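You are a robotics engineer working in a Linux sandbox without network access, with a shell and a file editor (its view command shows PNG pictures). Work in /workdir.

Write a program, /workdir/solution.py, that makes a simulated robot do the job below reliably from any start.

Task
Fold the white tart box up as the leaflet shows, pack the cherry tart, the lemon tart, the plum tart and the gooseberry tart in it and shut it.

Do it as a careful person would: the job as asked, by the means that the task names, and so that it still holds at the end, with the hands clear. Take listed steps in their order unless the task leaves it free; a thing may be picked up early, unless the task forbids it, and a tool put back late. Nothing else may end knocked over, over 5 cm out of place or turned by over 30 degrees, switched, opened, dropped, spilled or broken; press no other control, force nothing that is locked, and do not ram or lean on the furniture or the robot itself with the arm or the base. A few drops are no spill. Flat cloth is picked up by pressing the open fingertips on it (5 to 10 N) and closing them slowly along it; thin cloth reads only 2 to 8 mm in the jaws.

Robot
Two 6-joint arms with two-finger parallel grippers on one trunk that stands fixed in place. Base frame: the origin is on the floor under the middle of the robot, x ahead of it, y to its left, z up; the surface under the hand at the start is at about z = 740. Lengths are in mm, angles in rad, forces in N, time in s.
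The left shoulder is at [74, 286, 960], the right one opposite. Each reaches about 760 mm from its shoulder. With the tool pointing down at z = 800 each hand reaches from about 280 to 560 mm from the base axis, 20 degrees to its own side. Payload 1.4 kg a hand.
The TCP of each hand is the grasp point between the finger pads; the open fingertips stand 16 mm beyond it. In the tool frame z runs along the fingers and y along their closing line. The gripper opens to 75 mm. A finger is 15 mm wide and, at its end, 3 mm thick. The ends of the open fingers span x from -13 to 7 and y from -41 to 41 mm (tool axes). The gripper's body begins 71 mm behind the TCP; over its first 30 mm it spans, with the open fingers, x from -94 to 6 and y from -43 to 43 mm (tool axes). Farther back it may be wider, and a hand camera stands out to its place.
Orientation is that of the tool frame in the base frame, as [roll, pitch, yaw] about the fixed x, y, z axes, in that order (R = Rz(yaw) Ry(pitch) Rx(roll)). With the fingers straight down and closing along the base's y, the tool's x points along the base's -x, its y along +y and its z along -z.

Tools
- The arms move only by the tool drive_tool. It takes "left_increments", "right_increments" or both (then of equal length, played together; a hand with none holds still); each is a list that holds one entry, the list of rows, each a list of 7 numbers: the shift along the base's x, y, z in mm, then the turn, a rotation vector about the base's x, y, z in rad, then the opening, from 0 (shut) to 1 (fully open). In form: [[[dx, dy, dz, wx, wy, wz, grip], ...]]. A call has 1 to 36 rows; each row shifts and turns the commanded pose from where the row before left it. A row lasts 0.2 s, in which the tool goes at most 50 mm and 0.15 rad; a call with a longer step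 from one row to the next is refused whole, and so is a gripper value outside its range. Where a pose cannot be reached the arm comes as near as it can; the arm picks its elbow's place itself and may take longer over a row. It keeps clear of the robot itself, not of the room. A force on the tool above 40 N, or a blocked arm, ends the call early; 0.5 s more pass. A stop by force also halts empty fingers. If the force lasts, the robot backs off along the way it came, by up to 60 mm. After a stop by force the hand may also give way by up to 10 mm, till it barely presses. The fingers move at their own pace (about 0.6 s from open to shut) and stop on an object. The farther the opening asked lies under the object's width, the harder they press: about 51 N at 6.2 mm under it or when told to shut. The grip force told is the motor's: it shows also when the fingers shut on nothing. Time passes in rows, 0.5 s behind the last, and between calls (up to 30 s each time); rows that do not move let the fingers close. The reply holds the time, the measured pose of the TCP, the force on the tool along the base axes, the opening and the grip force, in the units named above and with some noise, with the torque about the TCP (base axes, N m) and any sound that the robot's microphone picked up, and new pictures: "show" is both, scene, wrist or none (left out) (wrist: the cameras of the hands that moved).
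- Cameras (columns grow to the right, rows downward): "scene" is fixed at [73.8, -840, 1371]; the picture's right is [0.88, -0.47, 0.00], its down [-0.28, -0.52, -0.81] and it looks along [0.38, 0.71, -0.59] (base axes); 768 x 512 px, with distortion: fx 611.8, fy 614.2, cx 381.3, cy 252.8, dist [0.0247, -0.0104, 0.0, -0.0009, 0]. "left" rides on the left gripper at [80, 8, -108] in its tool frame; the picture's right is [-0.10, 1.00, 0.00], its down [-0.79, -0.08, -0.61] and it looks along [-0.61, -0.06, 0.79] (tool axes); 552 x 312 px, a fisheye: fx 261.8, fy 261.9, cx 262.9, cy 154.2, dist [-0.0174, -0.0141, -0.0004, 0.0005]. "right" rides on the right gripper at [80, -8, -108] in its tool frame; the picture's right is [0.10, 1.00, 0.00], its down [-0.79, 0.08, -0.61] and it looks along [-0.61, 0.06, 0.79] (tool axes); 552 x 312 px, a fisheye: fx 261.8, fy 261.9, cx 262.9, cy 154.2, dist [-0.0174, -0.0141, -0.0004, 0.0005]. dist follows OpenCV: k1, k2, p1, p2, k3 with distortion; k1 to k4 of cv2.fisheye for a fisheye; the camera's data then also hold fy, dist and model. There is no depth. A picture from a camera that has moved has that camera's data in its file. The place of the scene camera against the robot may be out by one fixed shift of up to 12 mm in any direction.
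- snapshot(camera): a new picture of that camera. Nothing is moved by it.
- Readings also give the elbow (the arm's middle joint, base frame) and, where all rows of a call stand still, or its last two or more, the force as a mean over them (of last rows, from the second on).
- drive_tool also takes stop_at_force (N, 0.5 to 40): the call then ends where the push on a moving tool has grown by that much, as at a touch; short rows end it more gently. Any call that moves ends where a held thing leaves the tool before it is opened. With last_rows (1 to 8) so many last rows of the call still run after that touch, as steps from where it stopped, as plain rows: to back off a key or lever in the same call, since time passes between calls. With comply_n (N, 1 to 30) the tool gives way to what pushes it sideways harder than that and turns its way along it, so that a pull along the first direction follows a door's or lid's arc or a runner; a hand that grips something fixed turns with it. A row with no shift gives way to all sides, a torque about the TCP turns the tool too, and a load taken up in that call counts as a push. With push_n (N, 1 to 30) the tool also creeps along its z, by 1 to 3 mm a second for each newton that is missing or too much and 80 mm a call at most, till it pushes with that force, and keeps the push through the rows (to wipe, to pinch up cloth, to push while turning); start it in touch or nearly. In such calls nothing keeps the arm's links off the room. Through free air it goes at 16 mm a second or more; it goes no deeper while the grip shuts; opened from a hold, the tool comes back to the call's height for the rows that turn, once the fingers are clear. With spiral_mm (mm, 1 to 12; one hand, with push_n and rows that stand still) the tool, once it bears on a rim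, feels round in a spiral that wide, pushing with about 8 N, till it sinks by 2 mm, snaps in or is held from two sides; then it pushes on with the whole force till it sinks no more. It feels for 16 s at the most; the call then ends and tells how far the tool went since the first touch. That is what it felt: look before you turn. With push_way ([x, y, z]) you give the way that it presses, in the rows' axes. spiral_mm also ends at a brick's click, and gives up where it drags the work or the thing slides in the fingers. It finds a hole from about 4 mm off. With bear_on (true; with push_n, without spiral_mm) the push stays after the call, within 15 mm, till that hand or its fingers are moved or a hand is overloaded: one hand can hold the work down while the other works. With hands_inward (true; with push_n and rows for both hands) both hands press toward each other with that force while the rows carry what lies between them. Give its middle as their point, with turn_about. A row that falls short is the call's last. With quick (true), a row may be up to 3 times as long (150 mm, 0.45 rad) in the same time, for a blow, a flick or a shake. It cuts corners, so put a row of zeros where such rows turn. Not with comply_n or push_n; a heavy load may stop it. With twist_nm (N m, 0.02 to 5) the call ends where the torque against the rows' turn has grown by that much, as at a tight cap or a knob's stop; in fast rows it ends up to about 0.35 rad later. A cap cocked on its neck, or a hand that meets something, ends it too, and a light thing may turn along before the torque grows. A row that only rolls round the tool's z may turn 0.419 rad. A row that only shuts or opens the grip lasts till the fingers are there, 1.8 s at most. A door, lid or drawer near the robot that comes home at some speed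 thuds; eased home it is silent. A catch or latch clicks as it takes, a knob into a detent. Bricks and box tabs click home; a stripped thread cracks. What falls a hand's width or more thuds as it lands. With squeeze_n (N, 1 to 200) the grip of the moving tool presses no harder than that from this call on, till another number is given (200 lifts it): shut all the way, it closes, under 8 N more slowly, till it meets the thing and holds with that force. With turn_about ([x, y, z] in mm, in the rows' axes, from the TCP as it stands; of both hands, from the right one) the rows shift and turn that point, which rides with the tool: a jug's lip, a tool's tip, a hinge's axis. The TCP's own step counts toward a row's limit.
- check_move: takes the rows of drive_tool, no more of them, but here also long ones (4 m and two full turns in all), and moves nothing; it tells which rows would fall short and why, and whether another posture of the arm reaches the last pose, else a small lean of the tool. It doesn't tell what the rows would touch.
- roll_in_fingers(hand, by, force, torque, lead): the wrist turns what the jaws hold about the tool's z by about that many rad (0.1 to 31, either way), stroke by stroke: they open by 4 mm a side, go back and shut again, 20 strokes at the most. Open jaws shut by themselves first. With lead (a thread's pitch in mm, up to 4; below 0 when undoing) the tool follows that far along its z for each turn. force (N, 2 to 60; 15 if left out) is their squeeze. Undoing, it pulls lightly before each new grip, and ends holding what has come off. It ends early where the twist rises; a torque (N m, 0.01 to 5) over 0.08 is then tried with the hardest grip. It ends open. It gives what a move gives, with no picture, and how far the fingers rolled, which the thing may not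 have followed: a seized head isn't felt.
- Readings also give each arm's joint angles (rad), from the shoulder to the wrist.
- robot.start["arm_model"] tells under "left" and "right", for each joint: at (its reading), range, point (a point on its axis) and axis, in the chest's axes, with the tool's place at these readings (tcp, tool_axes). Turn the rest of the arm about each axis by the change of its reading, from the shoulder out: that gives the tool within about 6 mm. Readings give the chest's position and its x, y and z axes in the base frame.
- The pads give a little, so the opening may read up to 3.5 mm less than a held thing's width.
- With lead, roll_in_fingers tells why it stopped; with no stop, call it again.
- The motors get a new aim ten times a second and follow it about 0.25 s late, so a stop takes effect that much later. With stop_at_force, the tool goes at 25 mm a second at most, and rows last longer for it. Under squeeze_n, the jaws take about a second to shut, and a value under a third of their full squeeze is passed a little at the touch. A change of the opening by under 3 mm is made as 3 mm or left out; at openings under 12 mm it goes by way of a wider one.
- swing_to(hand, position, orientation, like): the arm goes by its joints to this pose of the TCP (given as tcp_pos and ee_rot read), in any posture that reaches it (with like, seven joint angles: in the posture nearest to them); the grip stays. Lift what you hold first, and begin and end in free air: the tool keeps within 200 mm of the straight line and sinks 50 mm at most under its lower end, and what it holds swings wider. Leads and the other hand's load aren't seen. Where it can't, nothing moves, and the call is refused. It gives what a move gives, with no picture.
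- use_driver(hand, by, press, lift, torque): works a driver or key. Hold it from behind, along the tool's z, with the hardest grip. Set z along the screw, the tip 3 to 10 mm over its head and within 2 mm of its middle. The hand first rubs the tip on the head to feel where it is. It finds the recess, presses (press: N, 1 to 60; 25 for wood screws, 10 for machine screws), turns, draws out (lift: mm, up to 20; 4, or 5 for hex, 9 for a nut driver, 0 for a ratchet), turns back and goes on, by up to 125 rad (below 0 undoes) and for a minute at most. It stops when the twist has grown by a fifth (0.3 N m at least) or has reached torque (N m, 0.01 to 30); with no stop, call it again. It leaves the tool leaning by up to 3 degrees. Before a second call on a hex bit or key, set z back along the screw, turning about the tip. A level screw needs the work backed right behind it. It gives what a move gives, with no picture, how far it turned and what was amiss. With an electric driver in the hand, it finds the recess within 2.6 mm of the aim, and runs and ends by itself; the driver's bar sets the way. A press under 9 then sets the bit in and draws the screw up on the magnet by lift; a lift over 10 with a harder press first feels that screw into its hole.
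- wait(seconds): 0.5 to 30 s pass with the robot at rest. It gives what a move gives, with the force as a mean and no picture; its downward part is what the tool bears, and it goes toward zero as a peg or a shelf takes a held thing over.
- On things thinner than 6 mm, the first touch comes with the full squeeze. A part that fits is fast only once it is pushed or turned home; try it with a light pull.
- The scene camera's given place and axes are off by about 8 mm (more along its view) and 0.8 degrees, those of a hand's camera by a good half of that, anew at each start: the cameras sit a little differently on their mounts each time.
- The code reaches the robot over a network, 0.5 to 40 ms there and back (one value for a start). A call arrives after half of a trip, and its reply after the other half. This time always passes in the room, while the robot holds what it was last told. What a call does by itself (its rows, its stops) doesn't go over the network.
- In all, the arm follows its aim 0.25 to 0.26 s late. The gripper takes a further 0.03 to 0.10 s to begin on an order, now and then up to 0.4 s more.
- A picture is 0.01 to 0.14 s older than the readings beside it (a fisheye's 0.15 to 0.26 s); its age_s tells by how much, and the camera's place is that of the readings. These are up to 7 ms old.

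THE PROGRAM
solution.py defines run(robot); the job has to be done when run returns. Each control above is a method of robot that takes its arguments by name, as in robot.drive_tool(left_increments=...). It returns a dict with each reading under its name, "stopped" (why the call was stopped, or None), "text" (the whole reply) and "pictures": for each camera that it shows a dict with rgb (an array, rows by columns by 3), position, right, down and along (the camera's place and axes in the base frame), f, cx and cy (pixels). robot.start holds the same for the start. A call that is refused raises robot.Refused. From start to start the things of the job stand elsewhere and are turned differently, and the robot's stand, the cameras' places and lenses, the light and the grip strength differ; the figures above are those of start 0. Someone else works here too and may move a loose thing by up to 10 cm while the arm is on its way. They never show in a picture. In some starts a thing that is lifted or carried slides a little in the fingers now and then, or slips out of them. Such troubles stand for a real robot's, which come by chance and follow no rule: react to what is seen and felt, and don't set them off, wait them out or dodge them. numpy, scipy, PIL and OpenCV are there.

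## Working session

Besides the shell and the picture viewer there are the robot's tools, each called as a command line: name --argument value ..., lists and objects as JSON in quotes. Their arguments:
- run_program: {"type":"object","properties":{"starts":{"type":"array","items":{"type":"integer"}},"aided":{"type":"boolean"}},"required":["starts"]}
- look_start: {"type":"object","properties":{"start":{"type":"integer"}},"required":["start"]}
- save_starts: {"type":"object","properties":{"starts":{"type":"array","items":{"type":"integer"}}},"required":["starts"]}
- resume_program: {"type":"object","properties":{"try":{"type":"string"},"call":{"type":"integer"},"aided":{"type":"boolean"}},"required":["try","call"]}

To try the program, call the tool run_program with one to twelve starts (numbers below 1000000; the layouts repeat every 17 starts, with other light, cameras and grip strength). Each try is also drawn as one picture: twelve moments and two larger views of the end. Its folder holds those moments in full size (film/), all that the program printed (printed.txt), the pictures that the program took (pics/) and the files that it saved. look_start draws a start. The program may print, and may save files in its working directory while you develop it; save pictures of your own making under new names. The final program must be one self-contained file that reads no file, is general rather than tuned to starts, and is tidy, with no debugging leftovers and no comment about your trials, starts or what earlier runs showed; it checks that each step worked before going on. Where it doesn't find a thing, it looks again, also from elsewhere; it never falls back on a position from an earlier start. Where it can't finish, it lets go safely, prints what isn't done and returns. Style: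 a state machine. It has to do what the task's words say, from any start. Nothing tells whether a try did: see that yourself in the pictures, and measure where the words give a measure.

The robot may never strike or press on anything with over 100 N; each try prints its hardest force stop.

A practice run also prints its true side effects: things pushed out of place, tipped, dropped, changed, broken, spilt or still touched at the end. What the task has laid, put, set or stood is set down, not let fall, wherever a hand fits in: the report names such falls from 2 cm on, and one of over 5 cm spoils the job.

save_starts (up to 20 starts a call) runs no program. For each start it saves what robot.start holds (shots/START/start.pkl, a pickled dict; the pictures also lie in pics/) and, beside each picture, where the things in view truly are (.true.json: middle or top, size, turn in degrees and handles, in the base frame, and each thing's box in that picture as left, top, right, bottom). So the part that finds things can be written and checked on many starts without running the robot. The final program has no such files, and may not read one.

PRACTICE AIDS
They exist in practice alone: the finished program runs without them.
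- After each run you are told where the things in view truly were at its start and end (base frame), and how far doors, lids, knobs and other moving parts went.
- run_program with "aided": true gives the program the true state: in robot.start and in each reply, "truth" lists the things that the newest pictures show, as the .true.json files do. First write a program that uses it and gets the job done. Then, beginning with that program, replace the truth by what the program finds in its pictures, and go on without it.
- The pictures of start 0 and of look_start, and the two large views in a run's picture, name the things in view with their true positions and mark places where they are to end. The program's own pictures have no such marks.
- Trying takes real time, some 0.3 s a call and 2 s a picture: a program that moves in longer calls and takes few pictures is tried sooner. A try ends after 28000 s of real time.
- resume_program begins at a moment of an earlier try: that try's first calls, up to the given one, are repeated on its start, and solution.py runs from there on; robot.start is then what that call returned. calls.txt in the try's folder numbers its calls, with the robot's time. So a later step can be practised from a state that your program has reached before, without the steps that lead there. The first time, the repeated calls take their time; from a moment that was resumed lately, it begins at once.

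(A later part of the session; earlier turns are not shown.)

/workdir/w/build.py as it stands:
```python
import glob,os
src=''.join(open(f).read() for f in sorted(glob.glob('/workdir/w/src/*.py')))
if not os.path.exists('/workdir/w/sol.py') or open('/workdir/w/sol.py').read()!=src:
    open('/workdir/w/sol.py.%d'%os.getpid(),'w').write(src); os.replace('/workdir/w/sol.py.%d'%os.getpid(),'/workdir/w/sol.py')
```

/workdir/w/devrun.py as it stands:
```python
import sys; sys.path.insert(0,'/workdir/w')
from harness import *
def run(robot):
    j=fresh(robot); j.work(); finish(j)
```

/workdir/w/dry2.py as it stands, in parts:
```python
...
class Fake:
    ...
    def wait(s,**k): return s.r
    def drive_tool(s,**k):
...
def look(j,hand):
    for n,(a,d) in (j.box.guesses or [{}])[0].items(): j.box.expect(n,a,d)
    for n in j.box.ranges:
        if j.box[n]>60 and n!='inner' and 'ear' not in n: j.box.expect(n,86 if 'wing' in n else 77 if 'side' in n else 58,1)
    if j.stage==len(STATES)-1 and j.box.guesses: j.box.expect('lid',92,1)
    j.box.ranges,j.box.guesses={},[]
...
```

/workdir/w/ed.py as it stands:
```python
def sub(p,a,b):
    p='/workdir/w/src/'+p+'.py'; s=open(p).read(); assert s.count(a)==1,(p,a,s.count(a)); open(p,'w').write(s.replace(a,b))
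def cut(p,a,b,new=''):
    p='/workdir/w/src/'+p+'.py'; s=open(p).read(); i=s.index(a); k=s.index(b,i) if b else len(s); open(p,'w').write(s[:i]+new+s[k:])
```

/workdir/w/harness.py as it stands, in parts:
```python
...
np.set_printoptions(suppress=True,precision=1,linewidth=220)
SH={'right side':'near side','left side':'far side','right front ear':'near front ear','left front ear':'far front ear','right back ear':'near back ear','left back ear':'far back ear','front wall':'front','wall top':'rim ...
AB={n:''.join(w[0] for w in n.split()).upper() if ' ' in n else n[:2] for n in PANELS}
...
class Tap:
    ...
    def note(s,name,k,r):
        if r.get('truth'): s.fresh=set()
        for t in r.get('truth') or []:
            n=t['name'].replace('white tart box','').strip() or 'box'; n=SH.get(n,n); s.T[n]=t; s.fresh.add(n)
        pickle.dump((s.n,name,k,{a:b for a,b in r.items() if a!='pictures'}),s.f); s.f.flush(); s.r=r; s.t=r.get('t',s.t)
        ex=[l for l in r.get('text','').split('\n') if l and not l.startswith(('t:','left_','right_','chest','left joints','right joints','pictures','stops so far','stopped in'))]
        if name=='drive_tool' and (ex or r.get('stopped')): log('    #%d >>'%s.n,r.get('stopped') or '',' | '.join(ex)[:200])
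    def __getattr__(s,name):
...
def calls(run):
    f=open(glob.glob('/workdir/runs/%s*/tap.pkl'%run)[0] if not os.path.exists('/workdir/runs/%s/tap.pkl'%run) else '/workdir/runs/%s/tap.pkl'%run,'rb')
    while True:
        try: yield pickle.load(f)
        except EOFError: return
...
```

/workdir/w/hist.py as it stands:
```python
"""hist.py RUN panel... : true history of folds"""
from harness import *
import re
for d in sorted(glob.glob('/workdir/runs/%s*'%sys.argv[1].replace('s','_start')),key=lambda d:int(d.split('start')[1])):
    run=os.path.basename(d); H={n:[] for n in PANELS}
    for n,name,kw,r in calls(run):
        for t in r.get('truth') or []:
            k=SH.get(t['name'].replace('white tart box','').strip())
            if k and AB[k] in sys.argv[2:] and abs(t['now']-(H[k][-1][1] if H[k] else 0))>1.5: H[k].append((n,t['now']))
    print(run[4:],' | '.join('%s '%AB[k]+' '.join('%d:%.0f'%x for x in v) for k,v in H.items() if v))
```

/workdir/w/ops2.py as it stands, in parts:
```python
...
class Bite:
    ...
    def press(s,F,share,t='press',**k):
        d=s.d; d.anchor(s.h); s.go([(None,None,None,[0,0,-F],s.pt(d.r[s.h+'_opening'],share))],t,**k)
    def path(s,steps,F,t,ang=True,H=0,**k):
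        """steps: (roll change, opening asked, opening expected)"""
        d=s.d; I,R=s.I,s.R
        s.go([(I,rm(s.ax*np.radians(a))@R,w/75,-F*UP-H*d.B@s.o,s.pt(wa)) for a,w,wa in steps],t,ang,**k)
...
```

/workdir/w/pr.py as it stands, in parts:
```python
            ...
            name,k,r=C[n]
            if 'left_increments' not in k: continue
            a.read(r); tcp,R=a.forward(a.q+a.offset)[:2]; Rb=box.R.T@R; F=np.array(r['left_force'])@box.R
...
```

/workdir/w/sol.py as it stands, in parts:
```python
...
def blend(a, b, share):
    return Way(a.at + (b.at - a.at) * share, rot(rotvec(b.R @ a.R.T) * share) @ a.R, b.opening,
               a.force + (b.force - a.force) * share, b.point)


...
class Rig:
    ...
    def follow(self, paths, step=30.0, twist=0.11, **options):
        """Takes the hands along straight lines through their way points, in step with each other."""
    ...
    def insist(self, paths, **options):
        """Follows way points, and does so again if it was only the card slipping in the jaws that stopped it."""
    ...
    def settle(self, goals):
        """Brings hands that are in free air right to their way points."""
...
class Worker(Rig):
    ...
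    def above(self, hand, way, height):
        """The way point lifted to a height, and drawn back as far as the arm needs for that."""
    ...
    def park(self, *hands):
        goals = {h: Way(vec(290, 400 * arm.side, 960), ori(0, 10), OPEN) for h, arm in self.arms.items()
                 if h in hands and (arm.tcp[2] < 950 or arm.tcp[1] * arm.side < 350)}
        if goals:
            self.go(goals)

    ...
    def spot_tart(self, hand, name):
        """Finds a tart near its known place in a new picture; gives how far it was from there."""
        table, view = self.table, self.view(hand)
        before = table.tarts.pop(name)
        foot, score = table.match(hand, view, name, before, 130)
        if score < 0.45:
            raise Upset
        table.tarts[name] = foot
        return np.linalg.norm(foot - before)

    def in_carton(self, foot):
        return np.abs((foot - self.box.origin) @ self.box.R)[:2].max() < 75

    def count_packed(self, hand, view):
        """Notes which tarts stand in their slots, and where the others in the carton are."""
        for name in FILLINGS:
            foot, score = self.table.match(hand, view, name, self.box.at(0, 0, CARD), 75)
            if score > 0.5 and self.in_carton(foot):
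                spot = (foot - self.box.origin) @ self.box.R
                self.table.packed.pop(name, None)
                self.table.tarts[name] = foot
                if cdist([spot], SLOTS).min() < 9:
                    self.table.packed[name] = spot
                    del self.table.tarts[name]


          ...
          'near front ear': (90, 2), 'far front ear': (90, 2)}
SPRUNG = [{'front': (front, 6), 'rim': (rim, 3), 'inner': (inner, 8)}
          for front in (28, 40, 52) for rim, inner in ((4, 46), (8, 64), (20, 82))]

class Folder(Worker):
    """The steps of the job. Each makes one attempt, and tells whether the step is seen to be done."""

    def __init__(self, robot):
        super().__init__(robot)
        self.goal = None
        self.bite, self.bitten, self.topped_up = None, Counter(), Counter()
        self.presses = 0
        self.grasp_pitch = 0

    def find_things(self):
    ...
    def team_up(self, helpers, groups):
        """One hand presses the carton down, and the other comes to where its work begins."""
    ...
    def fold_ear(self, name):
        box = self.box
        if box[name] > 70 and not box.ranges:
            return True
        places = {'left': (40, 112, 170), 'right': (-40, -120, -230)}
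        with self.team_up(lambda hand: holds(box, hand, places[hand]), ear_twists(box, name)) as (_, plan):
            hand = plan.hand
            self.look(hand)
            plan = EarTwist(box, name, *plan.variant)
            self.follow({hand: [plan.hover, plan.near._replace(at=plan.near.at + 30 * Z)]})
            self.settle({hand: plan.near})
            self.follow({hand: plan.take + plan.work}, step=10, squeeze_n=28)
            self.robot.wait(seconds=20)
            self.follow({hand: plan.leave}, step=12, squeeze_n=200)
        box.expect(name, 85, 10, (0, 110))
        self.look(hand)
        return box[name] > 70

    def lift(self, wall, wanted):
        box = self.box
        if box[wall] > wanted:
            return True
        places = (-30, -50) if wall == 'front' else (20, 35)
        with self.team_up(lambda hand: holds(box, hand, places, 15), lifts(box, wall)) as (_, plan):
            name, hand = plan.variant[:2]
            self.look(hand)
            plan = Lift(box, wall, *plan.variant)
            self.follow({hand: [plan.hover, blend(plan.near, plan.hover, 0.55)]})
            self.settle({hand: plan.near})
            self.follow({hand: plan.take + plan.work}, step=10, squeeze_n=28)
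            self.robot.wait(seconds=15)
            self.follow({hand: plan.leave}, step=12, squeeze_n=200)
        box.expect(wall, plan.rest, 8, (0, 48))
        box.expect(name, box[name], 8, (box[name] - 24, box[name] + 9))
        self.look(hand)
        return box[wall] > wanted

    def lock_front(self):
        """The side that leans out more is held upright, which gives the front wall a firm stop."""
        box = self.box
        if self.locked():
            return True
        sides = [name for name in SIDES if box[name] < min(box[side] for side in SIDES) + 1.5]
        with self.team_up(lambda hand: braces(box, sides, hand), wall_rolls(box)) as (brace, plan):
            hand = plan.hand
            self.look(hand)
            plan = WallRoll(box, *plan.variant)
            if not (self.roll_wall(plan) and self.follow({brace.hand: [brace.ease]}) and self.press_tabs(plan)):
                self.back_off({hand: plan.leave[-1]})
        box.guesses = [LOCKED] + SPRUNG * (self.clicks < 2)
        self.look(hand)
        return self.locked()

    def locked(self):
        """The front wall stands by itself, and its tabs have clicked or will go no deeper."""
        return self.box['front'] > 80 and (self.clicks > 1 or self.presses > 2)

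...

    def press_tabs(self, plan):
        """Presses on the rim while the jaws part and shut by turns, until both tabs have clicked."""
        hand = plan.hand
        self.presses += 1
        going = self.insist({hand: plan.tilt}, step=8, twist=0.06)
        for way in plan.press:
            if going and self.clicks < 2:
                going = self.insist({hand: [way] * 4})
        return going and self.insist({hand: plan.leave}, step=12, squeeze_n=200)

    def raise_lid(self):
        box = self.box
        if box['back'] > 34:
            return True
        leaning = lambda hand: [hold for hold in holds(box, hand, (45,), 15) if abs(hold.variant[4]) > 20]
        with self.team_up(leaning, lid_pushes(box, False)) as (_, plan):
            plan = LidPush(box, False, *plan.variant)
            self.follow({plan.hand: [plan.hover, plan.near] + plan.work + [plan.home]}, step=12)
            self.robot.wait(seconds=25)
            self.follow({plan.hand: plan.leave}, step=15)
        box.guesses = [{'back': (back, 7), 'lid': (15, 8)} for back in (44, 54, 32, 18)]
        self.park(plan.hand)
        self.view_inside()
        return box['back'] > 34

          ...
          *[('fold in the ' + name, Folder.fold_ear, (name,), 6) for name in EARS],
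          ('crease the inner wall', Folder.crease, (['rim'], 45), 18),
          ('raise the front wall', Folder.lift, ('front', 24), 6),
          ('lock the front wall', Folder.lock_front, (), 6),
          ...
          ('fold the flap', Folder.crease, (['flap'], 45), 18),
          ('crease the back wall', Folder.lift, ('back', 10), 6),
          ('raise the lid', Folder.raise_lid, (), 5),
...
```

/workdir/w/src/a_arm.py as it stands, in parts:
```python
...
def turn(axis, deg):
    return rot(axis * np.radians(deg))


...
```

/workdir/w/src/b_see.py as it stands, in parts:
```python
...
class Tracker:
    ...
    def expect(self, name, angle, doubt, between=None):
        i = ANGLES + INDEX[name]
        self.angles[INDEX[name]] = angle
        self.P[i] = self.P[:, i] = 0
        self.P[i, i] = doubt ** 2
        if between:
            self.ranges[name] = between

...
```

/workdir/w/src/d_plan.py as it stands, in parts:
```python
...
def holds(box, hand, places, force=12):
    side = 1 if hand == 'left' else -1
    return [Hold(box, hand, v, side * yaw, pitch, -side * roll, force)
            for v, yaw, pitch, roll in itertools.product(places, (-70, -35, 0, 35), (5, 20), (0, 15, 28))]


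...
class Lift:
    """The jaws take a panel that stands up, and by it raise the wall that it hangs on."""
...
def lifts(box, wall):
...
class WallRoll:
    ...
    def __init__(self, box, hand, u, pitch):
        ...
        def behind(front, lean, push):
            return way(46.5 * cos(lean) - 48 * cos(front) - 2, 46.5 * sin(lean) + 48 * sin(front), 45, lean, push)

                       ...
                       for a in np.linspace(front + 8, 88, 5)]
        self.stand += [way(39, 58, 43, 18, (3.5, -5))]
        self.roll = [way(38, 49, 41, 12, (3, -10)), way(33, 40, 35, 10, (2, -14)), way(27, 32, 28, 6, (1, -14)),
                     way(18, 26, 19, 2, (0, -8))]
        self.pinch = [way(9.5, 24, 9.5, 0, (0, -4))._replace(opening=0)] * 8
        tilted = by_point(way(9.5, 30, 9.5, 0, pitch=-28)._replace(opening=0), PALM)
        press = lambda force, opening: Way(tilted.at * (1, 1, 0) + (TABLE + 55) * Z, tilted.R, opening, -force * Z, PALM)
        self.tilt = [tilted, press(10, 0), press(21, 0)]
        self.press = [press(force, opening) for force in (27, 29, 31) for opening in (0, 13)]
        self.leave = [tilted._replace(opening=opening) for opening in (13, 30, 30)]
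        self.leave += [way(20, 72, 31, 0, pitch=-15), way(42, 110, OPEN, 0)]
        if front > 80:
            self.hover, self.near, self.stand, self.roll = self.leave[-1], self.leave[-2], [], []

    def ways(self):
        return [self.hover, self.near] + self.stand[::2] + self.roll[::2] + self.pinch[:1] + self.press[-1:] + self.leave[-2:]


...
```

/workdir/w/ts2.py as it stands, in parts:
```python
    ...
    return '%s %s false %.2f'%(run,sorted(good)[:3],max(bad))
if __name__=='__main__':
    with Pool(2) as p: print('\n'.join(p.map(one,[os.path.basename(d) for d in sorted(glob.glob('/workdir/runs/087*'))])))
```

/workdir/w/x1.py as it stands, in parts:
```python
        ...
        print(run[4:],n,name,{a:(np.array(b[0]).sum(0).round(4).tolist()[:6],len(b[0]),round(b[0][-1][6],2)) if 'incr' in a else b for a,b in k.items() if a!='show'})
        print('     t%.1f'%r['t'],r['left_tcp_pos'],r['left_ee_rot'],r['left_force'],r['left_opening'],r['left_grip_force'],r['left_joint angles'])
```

```bash
cd /workdir/w; export OMP_NUM_THREADS=1 OPENBLAS_NUM_THREADS=1; python hist.py 087 fr ri in | cut -c1-330; for s in 20 27 29 33; do awk '/crease the inner/{p=1} /lock the front/{p=0} p' ../runs/087_start$s/log.txt | cut -c1-150; done
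```

```text
start17 fr 335:67 337:29 363:36 364:40 365:54 369:59 370:72 371:84 372:88 373:90 | ri 264:12 266:0 273:12 275:0 281:11 283:0 292:8 294:1 335:-0 364:3 372:4 373:7 377:14 378:24 379:27 380:51 381:55 382:58 384:70 388:82 | in 264:38 266:19 273:53 275:28 281:61 283:34 292:134 293:130 294:75 335:43 337:61 363:71 364:96 365:101 366:95
start19 fr 252:-2 254:-0 391:65 393:28 413:32 414:30 419:34 422:75 423:79 425:81 427:76 428:60 429:37 430:33 431:58 432:71 433:74 434:71 436:76 439:70 440:72 442:70 444:73 448:77 449:80 452:86 455:90 456:56 457:64 459:67 460:73 461:78 462:82 467:90 468:56 469:60 470:69 471:77 473:79 474:85 477:91 478:55 479:62 481:66 482:73 485:
start20 fr 311:3 313:-0 372:68 374:30 399:32 400:45 401:64 402:83 403:86 407:90 | ri 300:15 302:0 311:14 313:0 321:12 323:1 401:3 407:5 408:8 409:12 411:10 416:18 418:31 419:33 420:35 422:40 423:57 425:59 427:90 | in 300:36 302:18 311:53 312:56 313:30 321:75 323:43 372:36 374:44 400:46 401:48 407:54 408:64 409:100 411:96 412:106
start22 fr 373:3 375:-0 411:67 413:29 439:37 441:51 442:53 445:60 446:68 447:82 448:89 449:91 | ri 349:2 362:17 364:4 373:18 375:6 384:15 386:7 411:4 440:8 449:10 451:18 454:22 459:34 463:57 465:59 467:70 469:80 | in 349:12 362:46 364:24 373:64 375:36 384:136 385:139 386:83 411:40 413:60 438:62 439:73 440:92 441:96 442:92 445:85
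start23 fr 351:3 353:-0 413:65 415:29 435:33 436:31 437:28 443:34 446:66 447:70 449:73 455:90 461:89 465:90 476:57 479:64 482:75 485:90 486:58 489:65 492:75 495:91 496:58 499:65 502:76 505:91 507:88 509:52 537:61 538:72 539:85 542:86 544:84 546:88 547:90 555:89 561:91 | ri 340:14 341:11 342:0 351:14 353:3 362:12 364:3 413:1 446:
start24 fr 217:2 219:-0 428:60 430:26 480:28 481:39 484:68 485:72 488:69 490:60 491:58 493:89 496:91 513:88 515:52 539:60 540:67 541:82 546:80 548:84 549:88 550:91 | ri 309:15 311:0 349:11 351:0 360:13 362:1 376:4 377:1 484:-2 493:-4 498:-2 504:-4 513:0 540:2 547:4 550:7 551:9 552:16 553:14 554:16 557:23 562:33 563:57 565:60 567
start25 fr 416:64 418:28 466:33 467:35 468:48 469:51 470:65 472:69 473:81 474:87 475:91 | ri 360:12 361:0 369:14 371:0 380:13 382:0 391:10 392:6 393:1 416:-1 467:2 475:5 478:13 484:24 485:51 486:56 487:59 489:85 | in 360:38 361:13 369:48 371:25 380:65 381:68 382:38 391:140 393:83 416:46 418:67 466:78 467:98 468:105 469:100 470:8
start27 fr 345:3 347:-0 407:62 409:27 428:74 430:35 478:39 479:47 481:65 483:63 486:70 487:78 489:87 490:89 502:91 507:85 509:52 527:46 531:43 532:39 533:31 534:36 535:45 538:60 541:63 544:61 547:70 548:72 550:82 553:52 562:54 566:56 568:58 569:53 575:55 579:51 585:54 589:51 595:53 605:49 607:52 631:70 637:73 640:81 643:86 646:7
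start29 fr 438:68 440:30 463:31 464:43 465:61 466:80 469:84 470:87 471:90 496:52 520:68 523:49 524:46 526:55 527:64 528:69 529:77 535:46 538:49 544:52 547:53 557:56 561:53 565:55 568:56 571:53 577:56 582:54 587:51 607:36 608:41 611:35 612:28 613:24 614:26 615:30 617:43 620:52 621:54 623:60 625:57 626:37 627:34 629:48 631:55 632:
start30 fr 340:64 342:28 366:35 368:50 369:54 372:60 373:70 374:82 375:84 379:86 380:90 | ri 273:15 275:2 283:18 285:5 294:15 296:7 340:5 367:9 376:13 380:15 381:27 384:52 385:56 386:60 388:88 | in 273:36 275:17 283:54 285:29 294:129 295:130 296:78 340:40 342:59 366:72 367:92 368:96 369:88 372:83 373:81 374:76 375:94 376:114 378
start32 fr 333:62 335:27 360:32 361:35 362:45 363:51 366:60 367:68 368:80 369:84 370:86 375:88 378:90 | ri 253:15 255:2 264:16 266:3 274:16 276:4 282:12 284:6 333:4 361:7 370:10 378:15 381:32 382:38 383:55 384:58 385:88 | in 253:35 255:16 264:42 266:21 274:54 276:29 282:144 284:86 333:45 335:66 360:79 361:98 362:103 363:93 366:8
start33 fr 351:64 353:28 376:66 377:68 378:29 398:38 399:42 400:55 404:61 405:70 406:83 407:86 408:88 410:86 411:88 412:90 | ri 304:15 306:2 315:16 317:4 325:12 327:6 351:4 399:8 407:10 408:12 412:14 413:23 415:25 416:50 417:55 418:59 420:90 | in 304:36 306:17 315:55 317:30 325:126 327:75 351:43 353:61 376:37 378:55 398:67 399:8
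#287 t587 crease the inner wall
    room 17 rim(left,-10,0,5,38)
    #294 l q0.73 (363 -19 y1) d(+4 +13 +1.7)
#302 t638 crease the inner wall
    #304 l q0.74 (366 -20 y2) d(+1 +11 +1.6) in=18/15
#313 t680 crease the inner wall
    #315 l q0.71 (372 -25 y4) d(+1 +12 +1.1) in=30/28
#323 t721 crease the inner wall
    #325 l q0.73 (379 -30 y5) d(+1 +12 +1.3) ri=1/4 in=43/41
#325 t722 raise the front wall
    room 23 (right,-30,35,20,28,15) (inner,left,-14,-10,0,62)
    #332 r q0.83 (379 -30 y5) d(+3 +14 +1.6)
    #342 l FAIL0.42 (379 -30 y5) d(+3 +14 +1.6)
    #342 l FAIL0.42 (379 -30 y5) d(-7 +12 +1.6)
    UPSET in look < lift < advance
#344 t751 find the carton again
    #349 l q0.81 (380 -29 y5) d(+2 +14 +1.3)
    #349 r q0.90 (380 -29 y5) d(+2 +11 +1.2)
#352 t764 raise the front wall
    room 24 (right,-30,35,20,28,15) (inner,left,0,-10,0,62)
    #356 r q0.83 (380 -29 y5) d(+2 +13 +1.3)
    #366 l q0.54 (380 -29 y5) d(+2 +12 +1.2) ri=1/1
    #376 l q0.73 (381 -29 y5) d(+2 +14 +1.6) fr=30/30
#310 t728 crease the inner wall
    room 18 rim(left,-10,0,5,38)
    #317 l q0.70 (376 -2 y-2) d(-16 +13 +2.3)
#325 t779 crease the inner wall
    #327 l q0.71 (378 -3 y-1) d(-17 +11 +2.1) ri=5/2 in=13/13
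#336 t820 crease the inner wall
    #338 l q0.69 (385 -8 y2) d(-17 +11 +1.6) ri=9/3 in=21/26
#347 t862 crease the inner wall
    #349 l q0.71 (387 -11 y2) d(-16 +12 +2.0) ri=12/4! in=31/37
#358 t907 crease the inner wall
    #360 l q0.72 (398 -22 y4) d(-17 +12 +1.4) ri=14/7 in=71/75
#360 t908 raise the front wall
    room 24 (right,-30,35,20,28,15) (inner,left,0,-10,0,62)
    #367 r q0.83 (398 -22 y4) d(-16 +12 +1.5) ri=14/7
    #377 l FAIL0.48 (398 -22 y4) d(-16 +12 +1.5) ri=14/7
    #377 l FAIL0.46 (398 -22 y4) d(-16 +12 +1.5) ri=14/7
    UPSET in look < lift < advance
#379 t937 find the carton again
    #384 l q0.74 (398 -21 y4) d(-14 +14 +1.2) ri=14/7
    #384 r q0.84 (398 -21 y4) d(-14 +11 +1.3) ri=14/6!
#387 t950 raise the front wall
    room 24 (right,-30,35,20,28,15) (inner,left,0,-10,0,62)
    #391 r q0.83 (398 -21 y4) d(-15 +11 +1.3)
    #401 l q0.50 (398 -21 y4) d(-16 +12 +1.4) ri=14/6! in=71/76
    #411 l q0.63 (398 -21 y4) d(-16 +11 +1.8) fr=27/15! ri=10/5 in=56/75!
#411 t1002 raise the front wall
    room 24 (right,-30,35,20,28,15) (inner,left,0,-10,0,62)
    #416 r q0.71 (398 -21 y4) d(-16 +12 +1.7) fr=27/17! ri=10/4 in=56/73!
    #425 l FAIL0.38 (398 -21 y4) d(-16 +12 +1.7) fr=27/17! ri=10/4 in=56/73!
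    #425 l q0.52 (398 -21 y4) d(-17 +8 +1.6) fr=27/18! ri=10/4 in=56/72!
    #432 l q0.60 (399 -20 y4) d(-18 +11 +2.0) fr=35/24! ri=10/4 in=42/73!
#323 t664 crease the inner wall
    room 18 rim(left,-10,0,5,38)
    #330 l q0.70 (381 3 y1) d(-9 +0 +0.3)
#339 t716 crease the inner wall
    #341 l q0.77 (386 1 y3) d(-10 -2 +0.0) in=17/12 FS=82/79
#350 t758 crease the inner wall
    #352 l q0.76 (392 -3 y5) d(-11 -2 -0.2) in=28/25
    #357 >> stopped in row 12 (left hand): the force on the tool passed its limit at 40 N (the readings are from after the stop); the commanded pose i
#362 t772 crease the inner wall
    #364 l q0.74 (398 -17 y6) d(-11 -1 +0.6) ri=3/4
#373 t814 crease the inner wall
    #375 l q0.77 (399 -18 y7) d(-11 -2 -0.5) in=43/41
#375 t815 bring the carton within reach
    room 40 (far side,left,15,180,30)
    #379 l q0.54 (399 -18 y7) d(-11 -2 -0.5) FS=81/82
    #391 l q0.56 (389 8 y0) d(-7 +1 -0.2)
#391 t836 raise the front wall
    room 25 (right,-30,35,20,28,15) (inner,left,0,-10,0,62)
    #398 r q0.86 (389 8 y0) d(-7 +1 -0.1)
    #408 l FAIL0.48 (389 8 y0) d(-7 +1 -0.1)
    #408 l FAIL0.39 (389 8 y0) d(-17 +1 -4.1)
    UPSET in look < lift < advance
#410 t866 find the carton again
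    #415 l q0.72 (390 9 y0) d(-9 +1 -0.4)
    #415 r q0.91 (390 9 y0) d(-9 -1 -0.5)
#418 t880 raise the front wall
    room 27 (right,-30,70,20,15,15) (inner,left,14,-10,0,62)
    #422 r q0.69 (390 9 y0) d(-10 -1 -0.5)
    #432 l q0.57 (390 9 y0) d(-11 -1 -0.5)
    #442 l q0.72 (391 10 y-1) d(-10 +1 +0.4) fr=30/29 NS=78/76
#290 t611 crease the inner wall
    room 18 rim(left,-10,0,5,38)
    #297 l q0.71 (362 19 y0) d(+2 -9 -1.1)
#306 t664 crease the inner wall
    #308 l q0.71 (366 18 y2) d(-1 -11 -1.5) in=17/17 FS=82/80
#317 t705 crease the inner wall
    #319 l q0.74 (370 15 y4) d(-1 -11 -1.8) ri=4/3 in=30/30
#327 t749 crease the inner wall
    #329 l q0.76 (379 6 y6) d(-1 -10 -1.7) ri=6/8 in=75/73
#329 t750 raise the front wall
    room 24 (right,-30,35,20,28,15) (inner,left,14,5,0,62)
    #336 r q0.74 (379 6 y6) d(-1 -9 -1.7)
    #346 l q0.64 (379 6 y6) d(-1 -9 -1.7)
    #355 l q0.70 (380 6 y6) d(-0 -9 -2.2) fr=28/19! in=61/70!
#355 t806 raise the front wall
    room 24 (right,-30,35,20,28,15) (inner,left,0,5,0,62)
    #360 r q0.73 (380 6 y6) d(+1 -9 -2.0) fr=28/25 ri=4/3 in=61/65 FS=82/83
    #370 l q0.62 (380 6 y6) d(+1 -9 -1.9)
    #380 l q0.69 (380 7 y6) d(+2 -10 -2.1) fr=29/28 in=55/58
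```

```bash
cd /workdir/w; export OMP_NUM_THREADS=1 OPENBLAS_NUM_THREADS=1; cat > x2.py <<'E'
from harness import *
import re
def show(run,n0,n1):
  print(run)
  for n,name,k,r in calls(run):
    if n0<=n<=n1 and name=='drive_tool':
        T={SH.get(t['name'].replace('white tart box','').strip()):t for t in r.get('truth') or []}
        print('  ',n,len((k.get('left_increments') or k['right_increments'])[0]),'LR'['left_increments' not in k],'w%.1f F%s'%(r['left_opening'],np.round(r['left_force'])),' '.join('%s=%.1f'%(AB[x],T[x]['now']) for x in ('front','rim','inner','near side','far side','near front ear','far front ear') if x in T),r.get('heard') or '')
if __name__=='__main__':
  a=sys.argv[1:]
  for i in range(0,len(a),3): show(a[i].replace('s','_start'),int(a[i+1]),int(a[i+2]))
E
python x2.py 087s29 484 496 087s22 462 472 087s17 382 392 087s20 422 429
```

```text
087_start29
   484 3 L w18.9 F[-1. -0.  1.] fr=90.3 ri=36.2 in=123.1 NS=91.9 FS=86.9 NFE=90.5 FFE=89.9 
   485 6 R w18.9 F[ 0. -0.  2.] fr=90.3 ri=35.6 in=123.5 NS=91.9 FS=87.0 NFE=90.5 FFE=89.8 
   486 2 L w18.9 F[-1. -4.  0.] fr=90.3 ri=36.2 in=125.1 NS=91.9 FS=87.1 NFE=90.5 FFE=89.7 
   487 10 L w8.5 F[-0. -2.  4.] fr=90.6 ri=56.8 in=122.2 NS=91.8 FS=87.6 NFE=90.0 FFE=90.0 
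   488 1 R w8.5 F[-1.  0.  8.] fr=90.6 ri=57.9 in=121.4 NS=91.8 FS=87.7 NFE=90.0 FFE=90.0 
   489 16 L w8.5 F[-8. -0. 23.] fr=90.5 ri=59.3 in=120.1 NS=91.1 FS=87.9 NFE=90.0 FFE=90.0 
   490 6 L w8.5 F[-8. -0. 27.] fr=90.5 ri=60.1 in=119.4 NS=90.8 FS=88.0 NFE=90.0 FFE=90.0 
   491 4 L w12.7 F[-2. -2. 27.] fr=89.8 ri=69.9 in=108.3 NS=88.3 FS=88.3 NFE=89.6 FFE=89.6 
   492 4 L w9.5 F[-0. -2. 29.] fr=89.8 ri=69.6 in=108.8 NS=88.3 FS=88.3 NFE=89.7 FFE=89.6 
   493 4 L w12.7 F[-0.  0. 28.] fr=89.8 ri=69.9 in=108.5 NS=88.3 FS=88.3 NFE=89.6 FFE=89.6 
   494 4 L w9.5 F[ 1. -2. 31.] fr=89.8 ri=69.6 in=108.7 NS=88.3 FS=88.3 NFE=89.6 FFE=89.6 
   495 4 L w13.5 F[-1.  0. 30.] fr=89.9 ri=69.7 in=108.7 NS=88.3 FS=88.3 NFE=89.8 FFE=89.6 
   496 23 L w75.0 F[ 0.  0. -0.] fr=52.3 ri=39.3 in=72.9 NS=87.5 FS=82.4 NFE=89.5 FFE=85.6 
087_start22
   462 4 L w18.8 F[ 0. -3. -2.] fr=90.4 ri=32.9 in=126.2 NS=90.8 FS=87.4 NFE=90.9 FFE=89.9 
   463 13 L w8.5 F[-0. -1.  4.] fr=90.6 ri=56.6 in=122.4 NS=90.9 FS=87.8 NFE=90.0 FFE=90.0 
   464 1 R w8.5 F[-1. -0.  6.] fr=90.5 ri=58.0 in=121.3 NS=90.8 FS=87.9 NFE=90.0 FFE=90.0 
   465 16 L w8.5 F[-2. -1. 22.] fr=90.5 ri=58.9 in=120.5 NS=90.3 FS=87.9 NFE=90.0 FFE=90.0 
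   466 6 L w8.5 F[-6. -1. 28.] fr=90.5 ri=59.4 in=120.1 NS=90.0 FS=87.9 NFE=90.0 FFE=90.0 
   467 4 L w12.5 F[-1. -0. 28.] fr=89.8 ri=69.8 in=108.7 NS=88.3 FS=88.3 NFE=89.6 FFE=89.7 
   468 4 L w9.0 F[ 3. -4. 29.] fr=90.0 ri=69.6 in=110.4 NS=88.3 FS=88.3 NFE=89.8 FFE=89.6 
   469 4 L w13.0 F[ 1. -1. 28.] fr=90.3 ri=80.0 in=99.2 NS=88.8 FS=88.8 NFE=89.9 FFE=90.0 click, click
   470 22 L w75.0 F[ 1. -0. -1.] fr=89.5 ri=79.9 in=99.2 NS=88.7 FS=88.8 NFE=89.6 FFE=89.6 
   471 14 R w75.0 F[ 0.  0. -1.] fr=89.5 ri=79.9 in=99.2 NS=88.7 FS=88.8 NFE=89.6 FFE=89.6 
087_start17
   382 16 L w8.4 F[ 0. -1. 21.] fr=90.5 ri=58.5 in=120.8 NS=91.2 FS=87.9 NFE=90.0 FFE=90.0 
   383 6 L w8.4 F[-2. -2. 26.] fr=90.5 ri=59.1 in=120.3 NS=91.0 FS=87.9 NFE=90.0 FFE=90.0 
   384 4 L w13.4 F[-1.  0. 27.] fr=90.0 ri=69.5 in=109.0 NS=88.5 FS=88.3 NFE=89.7 FFE=89.9 
   385 4 L w9.2 F[-1. -1. 29.] fr=89.9 ri=69.5 in=109.1 NS=88.4 FS=88.3 NFE=89.6 FFE=89.6 
   386 4 L w13.2 F[-2.  1. 29.] fr=89.9 ri=69.7 in=108.9 NS=88.3 FS=88.3 NFE=89.9 FFE=89.6 
   387 4 L w8.8 F[ 3. -3. 30.] fr=90.0 ri=69.6 in=110.5 NS=88.3 FS=88.3 NFE=89.7 FFE=89.6 
   388 4 L w13.0 F[-1. -0. 26.] fr=90.5 ri=81.7 in=98.7 NS=88.9 FS=88.9 NFE=90.0 FFE=90.0 click, click
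   389 23 L w75.0 F[-1.  0. -0.] fr=89.5 ri=80.6 in=98.5 NS=88.7 FS=88.9 NFE=89.6 FFE=89.6 
   390 15 R w75.0 F[1. 0. 2.] fr=89.5 ri=80.6 in=98.5 NS=88.7 FS=88.9 NFE=89.6 FFE=89.6 
   392 1 L w75.0 F[ 0. -1.  0.] fr=89.5 ri=80.6 in=98.5 NS=88.7 FS=88.9 NFE=89.6 FFE=89.6 
087_start20
   422 4 L w19.5 F[ 3. -6.  5.] fr=90.5 ri=39.8 in=125.5 NS=91.9 FS=87.2 NFE=90.8 FFE=89.8 
   423 10 L w8.4 F[ 0. -1.  2.] fr=90.6 ri=57.2 in=122.1 NS=91.8 FS=87.6 NFE=90.0 FFE=90.0 
   424 1 R w8.4 F[-0. -1.  5.] fr=90.5 ri=57.9 in=121.4 NS=91.8 FS=87.7 NFE=90.0 FFE=90.0 
   425 16 L w8.4 F[-5. -2. 22.] fr=90.5 ri=59.3 in=120.2 NS=91.2 FS=87.9 NFE=90.0 FFE=90.0 
   426 6 L w8.4 F[-6. -1. 27.] fr=90.5 ri=59.9 in=119.5 NS=90.8 FS=88.0 NFE=90.0 FFE=90.0 
   427 4 L w12.6 F[-0. -1. 27.] fr=89.6 ri=89.5 in=91.0 NS=89.2 FS=89.2 NFE=89.6 FFE=89.6 click, click
   428 21 L w75.0 F[ 1. -1. -0.] fr=89.4 ri=88.1 in=91.1 NS=89.1 FS=89.2 NFE=89.6 FFE=89.6 
   429 15 R w75.0 F[ 2.  0. -0.] fr=89.4 ri=88.1 in=91.1 NS=89.1 FS=89.2 NFE=89.6 FFE=89.6 
```

```bash
cd /workdir/w; cat > ../solution.py <<'E'
import sys; sys.path.insert(0,'/workdir/w')
from harness import *
def say(t,tag):
    r=t.r; print(tag,'w%.1f g%.1f F%s'%(r['left_opening'],r['left_grip_force'],np.round(r['left_force'])),' '.join('%s=%.1f'%(AB[x],t.T[x]['now']) for x in ('front','rim','inner')),r.get('heard') or '',r.get('stopped') or '')
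def run(robot):
    t=Tap(robot,490); say(t,'start')
    for sq in (14,9,6,4,2):
        t.drive_tool(left_increments=[[[0]*7]*5],squeeze_n=sq,show='none'); say(t,'sq%d'%sq)
E
```

```text
(no output)
```

resume_program --try "087_start29" --call 490 --aided true

```text
start 29: the program ran to its end; ended at 1002 s after 5 calls; force stops 1, the hardest at 40 N; side effects: gk carton front is still touched; gk carton inner is still touched; gk carton right side is still touched; gk carton roll is still touched; picture: runs/088_start29/film.png
truly, at the start (base frame, mm): white tart box middle [521.0, 157.0, 741.0], turned -160.0 degrees; cherry tart middle [340.0, 308.0, 750.0], turned -178.0 degrees; white tart box inside top [521.0, 156.0, 743.0], turned -160.0 degrees; lemon tart middle [546.0, 456.0, 750.0], turned 28.0 degrees; plum tart middle [461.0, -209.0, 750.0], turned -110.0 degrees; gooseberry tart middle [603.0, -246.0, 750.0], turned -129.0 degrees; white tart box right back ear middle [459.0, 15.0, 741.0], turned to 0.0 degrees (shut 90.0, open 0.0); white tart box right lid wing middle [507.0, -85.0, 741.0], turned to 0.0 degrees (shut 90.0, open 0.0); white tart box right front ear middle [381.0, 225.0, 741.0], turned to -0.0 degrees (shut 90.0, open 0.0); white tart box right side middle [420.0, 120.0, 741.0], turned to -0.0 degrees (shut 90.0, open 0.0); white tart box inner wall middle [462.0, 316.0, 741.0], turned to -0.0 degrees (shut 90.0, open 0.0); white tart box wall top middle [472.0, 289.0, 741.0], turned to -0.0 degrees (shut 90.0, open 0.0); white tart box front wall middle [482.0, 262.0, 741.0], turned to -0.0 degrees (shut 90.0, open 0.0); white tart box back wall middle [560.0, 52.0, 741.0], turned to -0.0 degrees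 (shut 90.0, open 0.0); white tart box lid middle [597.0, -48.0, 741.0], turned to 0.0 degrees (shut 90.0, open 0.0); white tart box lid flap middle [633.0, -144.0, 741.0], turned to 0.0 degrees (shut 90.0, open 0.0)
truly, at the end (base frame, mm): white tart box middle [398.0, 8.0, 741.0], turned 177.0 degrees; cherry tart middle [340.0, 308.0, 750.0], turned -178.0 degrees; white tart box inside top [397.0, 6.0, 743.0], turned 177.0 degrees; lemon tart middle [546.0, 456.0, 750.0], turned 28.0 degrees; plum tart middle [502.0, -399.0, 750.0], turned -136.0 degrees; gooseberry tart middle [398.0, -446.0, 750.0], turned -159.0 degrees; white tart box right front ear middle [349.0, 94.0, 768.0], turned to 89.6 degrees (shut 90.0, open 0.0); white tart box right side middle [316.0, 12.0, 767.0], turned to 88.8 degrees (shut 90.0, open 0.0); white tart box inner wall middle [402.0, 88.0, 768.0], turned to 100.4 degrees (shut 90.0, open 0.0); white tart box front wall middle [402.0, 95.0, 767.0], turned to 89.9 degrees (shut 90.0, open 0.0); white tart box wall top middle [402.0, 91.0, 793.0], turned to 80.0 degrees (shut 90.0, open 0.0); white tart box right back ear middle [340.0, -72.0, 768.0], turned to 89.8 degrees (shut 90.0, open 0.0); white tart box left front ear middle [455.0, 89.0, 768.0], turned to 89.6 degrees (shut 90.0, open 0.0); white tart box back wall middle [392.0, -104.0, 741.0], turned to 0.0 degrees (shut 90.0, open 0.0); white tart box left back ear middle [447.0, -78.0, 768.0], turned to 90.2 degrees (shut 90.0, open 0.0); white tart box left side middle [479.0, 4.0, 767.0], turned to 88.8 degrees (shut 90.0, open 0.0)
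truly, parts that move: white tart box right back ear turns from 90 (shut) to 0 (open) degrees: 0 at the start, 0 to 151.3 on the way, 89.8 at the end; white tart box right lid wing turns from 90 (shut) to 0 (open) degrees: 0 at the start, 0 to 0 on the way, 0 at the end; white tart box right front ear turns from 90 (shut) to 0 (open) degrees: -0 at the start, -0 to 151.9 on the way, 89.6 at the end; white tart box right side turns from 90 (shut) to 0 (open) degrees: -0 at the start, -0 to 134.1 on the way, 88.8 at the end; white tart box inner wall turns from 90 (shut) to 0 (open) degrees: -0 at the start, -0 to 125.4 on the way, 100.4 at the end; white tart box wall top turns from 90 (shut) to 0 (open) degrees: -0 at the start, -0.1 to 80 on the way, 80 at the end; white tart box front wall turns from 90 (shut) to 0 (open) degrees: -0 at the start, -0 to 90.6 on the way, 89.9 at the end; white tart box back wall turns from 90 (shut) to 0 (open) degrees: -0 at the start, -0.8 to 0.8 on the way, 0 at the end
start w8.5 g26.3 F[-9. -0. 28.] fr=90.5 ri=60.1 in=119.4  
sq14 w8.9 g13.4 F[-4. -1. 27.] fr=90.3 ri=63.0 in=116.6  
sq9 w9.0 g12.0 F[-4. -1. 28.] fr=90.3 ri=66.4 in=113.4  
sq6 w9.3 g7.2 F[-0. -1. 27.] fr=90.0 ri=71.8 in=108.3  
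sq4 w9.3 g8.2 F[ 0. -2. 26.] fr=89.9 ri=75.5 in=104.7  
sq2 w9.6 g5.7 F[-1. -2. 27.] fr=89.9 ri=80.0 in=100.4 click, click
```

```bash
cd /workdir/w; cp w_none 2>/dev/null; cp devrun.py ../solution.py; cp -r src src_old2; cat > e1.py <<'E'
from ed import *
sub('e_job',"if score > 0.5 and self.in_carton(foot):","if score > 0.28 and self.in_carton(foot):")
sub('e_job',"if score < 0.45:","if score < 0.4:")
# ears
sub('f_steps',"""        if box[name] > 70 and not box.ranges:
            return True
        places = {""","""        if box[name] > 80 and not box.ranges:
            return True
        places = {""")
sub('f_steps',"""        box.expect(name, 85, 10, (0, 110))
        self.look(hand)
        return box[name] > 70
""","""        box.expect(name, 85, 10, (0, 110))
        self.look(hand)
        self.topped_up[name] += 1
        return box[name] > 83 - 3 * self.topped_up[name]
""")
# lifting
cut('f_steps',"    def lift(self, wall, wanted):","    def lock_front(self):",'''    def lift(self, wall, places):
        """Raises a wall by a panel that hangs on it, and holds it there till its crease has set."""
        box = self.box
        with self.team_up(lambda hand: holds(box, hand, places, 15), lifts(box, wall)) as (_, plan):
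            hand = plan.hand
            self.look(hand)
            plan = Lift(box, wall, *plan.variant)
            self.follow({hand: [plan.hover, blend(plan.near, plan.hover, 0.55)]})
            self.settle({hand: plan.near})
            self.follow({hand: plan.take + plan.work}, step=10, squeeze_n=28)
            self.robot.wait(seconds=15)
            self.follow({hand: plan.leave}, step=12, squeeze_n=200)
        return plan

    def raise_front(self):
        box = self.box
        if box['front'] < 20:
            rest, inner = self.lift('front', (-30, -50)).rest, box['inner']
            box.guesses = [{'front': (front, 4), 'rim': (box['rim'], 2), 'inner': (bent, 6)} for front, bent in (
                (rest, min(inner, 0.4 * inner + 32)), (rest / 2, inner), (box['front'], inner))]
            self.view_front()
        return box['front'] >= 20

    def view_front(self):
        """Looks at the front wall from outside and above, where its three folds can be told apart."""
        box = self.box
        self.park('right')
        self.go({'left': self.above('left', Way(box.at(-50, 185, 0), box.R @ turn(X, -42) @ ori(0, -5), OPEN), 100)})
        self.look('left')

    def crease_back(self):
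        box = self.box
        if box['back'] < 10:
            plan = self.lift('back', (20, 35))
            wing = plan.variant[0]
            box.expect('back', plan.rest, 8, (0, 48))
            box.expect(wing, box[wing], 8, (box[wing] - 24, box[wing] + 9))
            self.look(plan.hand)
        return box['back'] >= 10

''')
sub('f_steps',"Folder.lift, ('front', 24), 6)","Folder.raise_front, (), 6)")
sub('f_steps',"Folder.lift, ('back', 10), 6)","Folder.crease_back, (), 6)")
sub('f_steps',"(['rim'], 45), 18)","(['rim'], 58), 18)")
cut('f_steps',"SPRUNG = ","\n\nclass Folder","""SPRUNG = [{'front': (front, 6), 'rim': (rim, 3), 'inner': (inner, 6)}
          for front in (18, 34, 52) for rim, inner in ((3, 33), (5, 58), (36, 72))]
""")
sub('f_steps',"""        box.guesses = [LOCKED] + SPRUNG * (self.clicks < 2)
        self.look(hand)
        return self.locked()""","""        if self.clicks > 1:
            box.guesses = [LOCKED]
            self.look(hand)
        else:
            box.guesses = [LOCKED] + SPRUNG
            self.view_front()
        return self.locked()""")
cut('f_steps',"    def press_tabs(self, plan):","    def raise_lid(self):",'''    def press_tabs(self, plan):
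        """Presses on the rim while the jaws ease their hold on the walls, until both tabs have clicked."""
        hand = plan.hand
        self.presses += 1
        going = self.insist({hand: plan.tilt}, step=8, twist=0.06)
        for way, squeeze in plan.press:
            if going and self.clicks < 2:
                going = self.insist({hand: [way] * 5}, squeeze_n=squeeze)
        return going and self.insist({hand: plan.tilt[:1]}) and self.insist({hand: plan.leave}, step=12, squeeze_n=200)

''')
sub('d_plan',"""        self.press = [press(force, opening) for force in (27, 29, 31) for opening in (0, 13)]
""","""        self.press = 2 * [(press(force, opening), squeeze) for force, opening, squeeze in (
            (27, 0, 28), (27, 0, 8), (28, 0, 4), (29, 0, 2), (31, 0, 1), (31, 13, 28), (31, 0, 28), (6, 0, 28))]
""")
sub('d_plan',"self.pinch[:1] + self.press[-1:] + self.leave[-2:]","self.pinch[:1] + [self.press[5][0]] + self.leave[-2:]")
sub('d_plan',"""        if front > 80:
            self.hover""","""        if tilt > 42:
            low = behind(front - 14, 42, (0, 0))
            self.near, self.stand[:3] = low._replace(at=low.at - 25 * low.R[:, 2]), [low]
            self.hover = low._replace(at=low.at - 60 * low.R[:, 2] + 25 * Z, opening=OPEN)
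        if front > 80:
            self.hover""")
E
python e1.py; sed -n '/^class WallRoll/,/^def wall_rolls/p' src/d_plan.py; cat dry2.py
```

```text
class WallRoll:
    """One finger pushes the front wall upright, the other rolls the inner wall over the ears.

    The jaws then hold both walls together while the palm presses the tabs down into their slots.
    """
    touched = ('front', 'rim', 'inner', 'near front ear', 'far front ear', 'near side', 'far side')

    def __init__(self, box, hand, u, pitch):
        self.hand, self.variant = hand, (hand, u, pitch)
        crease = PANELS['front'].hinge[1]

        def way(inward, z, opening, lean, push=(0, 0), pitch=pitch):
            tip = vec(7 if pitch > 0 else -10, -(opening / 2 + 1.5), 16)
            return Way(box.at(u, crease - inward, z), box.R @ turn(X, -lean) @ ori(0, pitch), opening,
                       box.R @ vec(0, -push[0], push[1]), tip)

        def behind(front, lean, push):
            return way(46.5 * cos(lean) - 48 * cos(front) - 2, 46.5 * sin(lean) + 48 * sin(front), 45, lean, push)

        front, tilt = box['front'], box['front'] + box['rim'] + box['inner'] - 90
        over = lambda a, off=42: way(off * sin(a) - 58 * cos(front), off * cos(a) + 1.5 + 58 * sin(front), 45, 42)
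        self.hover, self.near = over(tilt - 14, 95)._replace(opening=OPEN), over(tilt - 22)
        self.stand = [over(a) for a in np.linspace(tilt, 45, 3)]
        self.stand += [behind(a, np.interp(a, (60, 88), (42, 33)), np.interp(a, (front, 65), (0, 4.5)) * vec(sin(a), cos(a)))
                       for a in np.linspace(front + 8, 88, 5)]
        self.stand += [way(39, 58, 43, 18, (3.5, -5))]
        self.roll = [way(38, 49, 41, 12, (3, -10)), way(33, 40, 35, 10, (2, -14)), way(27, 32, 28, 6, (1, -14)),
                     way(18, 26, 19, 2, (0, -8))]
        self.pinch = [way(9.5, 24, 9.5, 0, (0, -4))._replace(opening=0)] * 8
        tilted = by_point(way(9.5, 30, 9.5, 0, pitch=-28)._replace(opening=0), PALM)
        press = lambda force, opening: Way(tilted.at * (1, 1, 0) + (TABLE + 55) * Z, tilted.R, opening, -force * Z, PALM)
        self.tilt = [tilted, press(10, 0), press(21, 0)]
        self.press = 2 * [(press(force, opening), squeeze) for force, opening, squeeze in (
            (27, 0, 28), (27, 0, 8), (28, 0, 4), (29, 0, 2), (31, 0, 1), (31, 13, 28), (31, 0, 28), (6, 0, 28))]
        self.leave = [tilted._replace(opening=opening) for opening in (13, 30, 30)]
        self.leave += [way(20, 72, 31, 0, pitch=-15), way(42, 110, OPEN, 0)]
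        if tilt > 42:
            low = behind(front - 14, 42, (0, 0))
            self.near, self.stand[:3] = low._replace(at=low.at - 25 * low.R[:, 2]), [low]
            self.hover = low._replace(at=low.at - 60 * low.R[:, 2] + 25 * Z, opening=OPEN)
        if front > 80:
            self.hover, self.near, self.stand, self.roll = self.leave[-1], self.leave[-2], [], []

    def ways(self):
        return [self.hover, self.near] + self.stand[::2] + self.roll[::2] + self.pinch[:1] + [self.press[5][0]] + self.leave[-2:]


def wall_rolls(box):
import sys; sys.path.insert(0,'/workdir/w')
from harness import *
import json
os.chdir('/tmp')
class Fake:
    Refused=Exception
    def __init__(s,n):
        s.start=pickle.load(open(f'/workdir/shots/{n}/start.pkl','rb')); s.start['truth']=json.load(open(f'/workdir/shots/{n}/pics/000_scene.true.json'))['things']; s.start.update(stopped=None,text='')
        s.arms={h:Arm(h,s.start) for h in HANDS}; s.r=dict(s.start); s.worst={}; s.rows=0; s.calls=0
    def adopt(s,job):
        for h in HANDS: s.arms[h].command=job.arms[h].command
    def snapshot(s,camera): return {k:s.start[k] for k in ('pictures','truth')}
    def check_move(s,**k): return dict(s.r,text='fine')
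    def wait(s,**k): return s.r
    def drive_tool(s,**k):
        s.calls+=1; s.r=dict(s.r); n=max(len(v[0]) for kk,v in k.items() if kk.endswith('increments')); s.rows+=n; assert n<=36
        for i in range(n):
            for h,a in s.arms.items():
                if h+'_increments' in k:
                    r=np.array(k[h+'_increments'][0][i]); assert np.linalg.norm(r[:3])<=50 and np.linalg.norm(r[3:6])<=0.15,r
                    a.command=a.command[0]+r[:3],rot(r[3:6])@a.command[1]; a.opening=75*r[6]
                a.q,spare=a.inverse(*a.command); m=min((a.q-a.limits[:,0]).min(),(a.limits[:,1]-a.q).min())
                if spare<0 or m<0: s.flag('reach '+h,min(spare,m*200))
            H=[a.hull(a.q,a.opening) for a in s.arms.values()]; g=(np.linalg.norm(H[0][:,None]-H[1],axis=2)-HULL_RADIUS-HULL_RADIUS[:,None]).min()
            if g<8: s.flag('gap',g)
        for h,a in s.arms.items():
            q=np.zeros(7); q[JOINTS]=a.q; s.r.update({h+'_joint angles':q,h+'_tcp_pos':a.command[0],h+'_ee_rot':Rotation.from_matrix(a.command[1]).as_euler('xyz'),h+'_opening':a.opening})
        if s.worst: print('  !call',s.calls,{k:round(v) for k,v in s.worst.items()},[a.command[0].round().tolist() for a in s.arms.values()]); s.worst={}
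        return s.r
    def flag(s,k,v): s.worst[k]=min(s.worst.get(k,99),v)
def things(j):
    T={}
    for c in ('scene','left','right'):
        for t in json.load(open(f'/workdir/shots/{j.robot.robot.k}/pics/000_{c}.true.json'))['things']: T[t['name']]=t
    b=T['white tart box']; j.box.R=turn(Z,b['yaw']-180); j.box.origin=vec(*b['centre'][:2],740)-j.box.R[:,1]*1.8; j.carton_seen=True
    j.table.tarts={n:vec(*T[n+' tart']['centre'][:2],740) for n in FILLINGS}; c=j.table.cells
    j.table.seen[:]=True; j.table.bare[:]=(c[...,0]>min(b['centre'][0]-150,220))&(np.abs(c[...,1])<600)
    j.table.white[:]=(c[...,0]>b['centre'][0]+200)&(np.abs(c[...,1]-b['centre'][1]+70)<200); j.table.bare&=~j.table.white
    under=(cdist(c.reshape(-1,3),j.box.marks()).min(1)<30).reshape(c.shape[:2]); j.table.bare&=~under; j.table.seen&=~under
def look(j,hand):
    for n,(a,d) in (j.box.guesses or [{}])[0].items(): j.box.expect(n,a,d)
    for n in j.box.ranges:
        if j.box[n]>60 and n!='inner' and 'ear' not in n: j.box.expect(n,86 if 'wing' in n else 77 if 'side' in n else 58,1)
    if j.stage==len(STATES)-1 and j.box.guesses: j.box.expect('lid',92,1)
    j.box.ranges,j.box.guesses={},[]
def count(j,h,v):
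    for n,f in list(j.table.tarts.items()):
        if j.in_carton(f): j.table.packed[n]=(j.table.tarts.pop(n)-j.box.origin)@j.box.R
_ft=Worker.find_tarts
def ft(j,chart=False):
    for x,y,yaw,pitch in TABLE_LOOKOUTS: j.go({h:j.lookout(h,x,y*a.side,yaw,pitch) for h,a in j.arms.items()})
Worker.survey=lambda j,*a:things(j); Worker.look=look; Worker.find_tarts=ft; Worker.spot_tart=lambda *a:0; Worker.count_packed=count; Rig.view=lambda *a:None
Tracker.see_carton=lambda *a:True; Folder.grip_point=lambda *a:GRIP; Folder.check_grip=lambda *a:None; Arm.correct=lambda s:0
_f=Fake.__init__
def init(s,n): _f(s,n); s.k=n
Fake.__init__=init; Fake.Refused=KeyboardInterrupt
if __name__=='__main__':
    for n in sys.argv[1:] or [14]:
        f=Fake(int(n)); t=time.time(); j=fresh(f); j.work()
        print(n,'dry done',f.calls,'calls',f.rows,'rows %.0f s'%(time.time()-t))
```

```bash
cd /workdir/w; export OMP_NUM_THREADS=1 OPENBLAS_NUM_THREADS=1; python -c "import harness"; (python dry2.py 0 1 4 9 > d1.txt 2>&1 & python dry2.py 11 14 12 16 > d2.txt 2>&1; wait); cat d1.txt d2.txt | grep -E '!call|NO PLAN|UPSET|Stopped|Error|dry done' | cut -c1-160; grep "^#.*lock the" ../runs/087_start29/log.txt
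```

```text
0 dry done 632 calls 4674 rows 9 s
1 dry done 637 calls 4604 rows 9 s
4 dry done 695 calls 4979 rows 11 s
9 dry done 644 calls 4660 rows 8 s
11 dry done 621 calls 4532 rows 10 s
14 dry done 646 calls 4648 rows 9 s
12 dry done 661 calls 4792 rows 9 s
16 dry done 645 calls 4686 rows 8 s
#442 t931 lock the front wall
#498 t1009 lock the front wall
#591 t1122 lock the front wall
#693 t1247 lock the front wall
```

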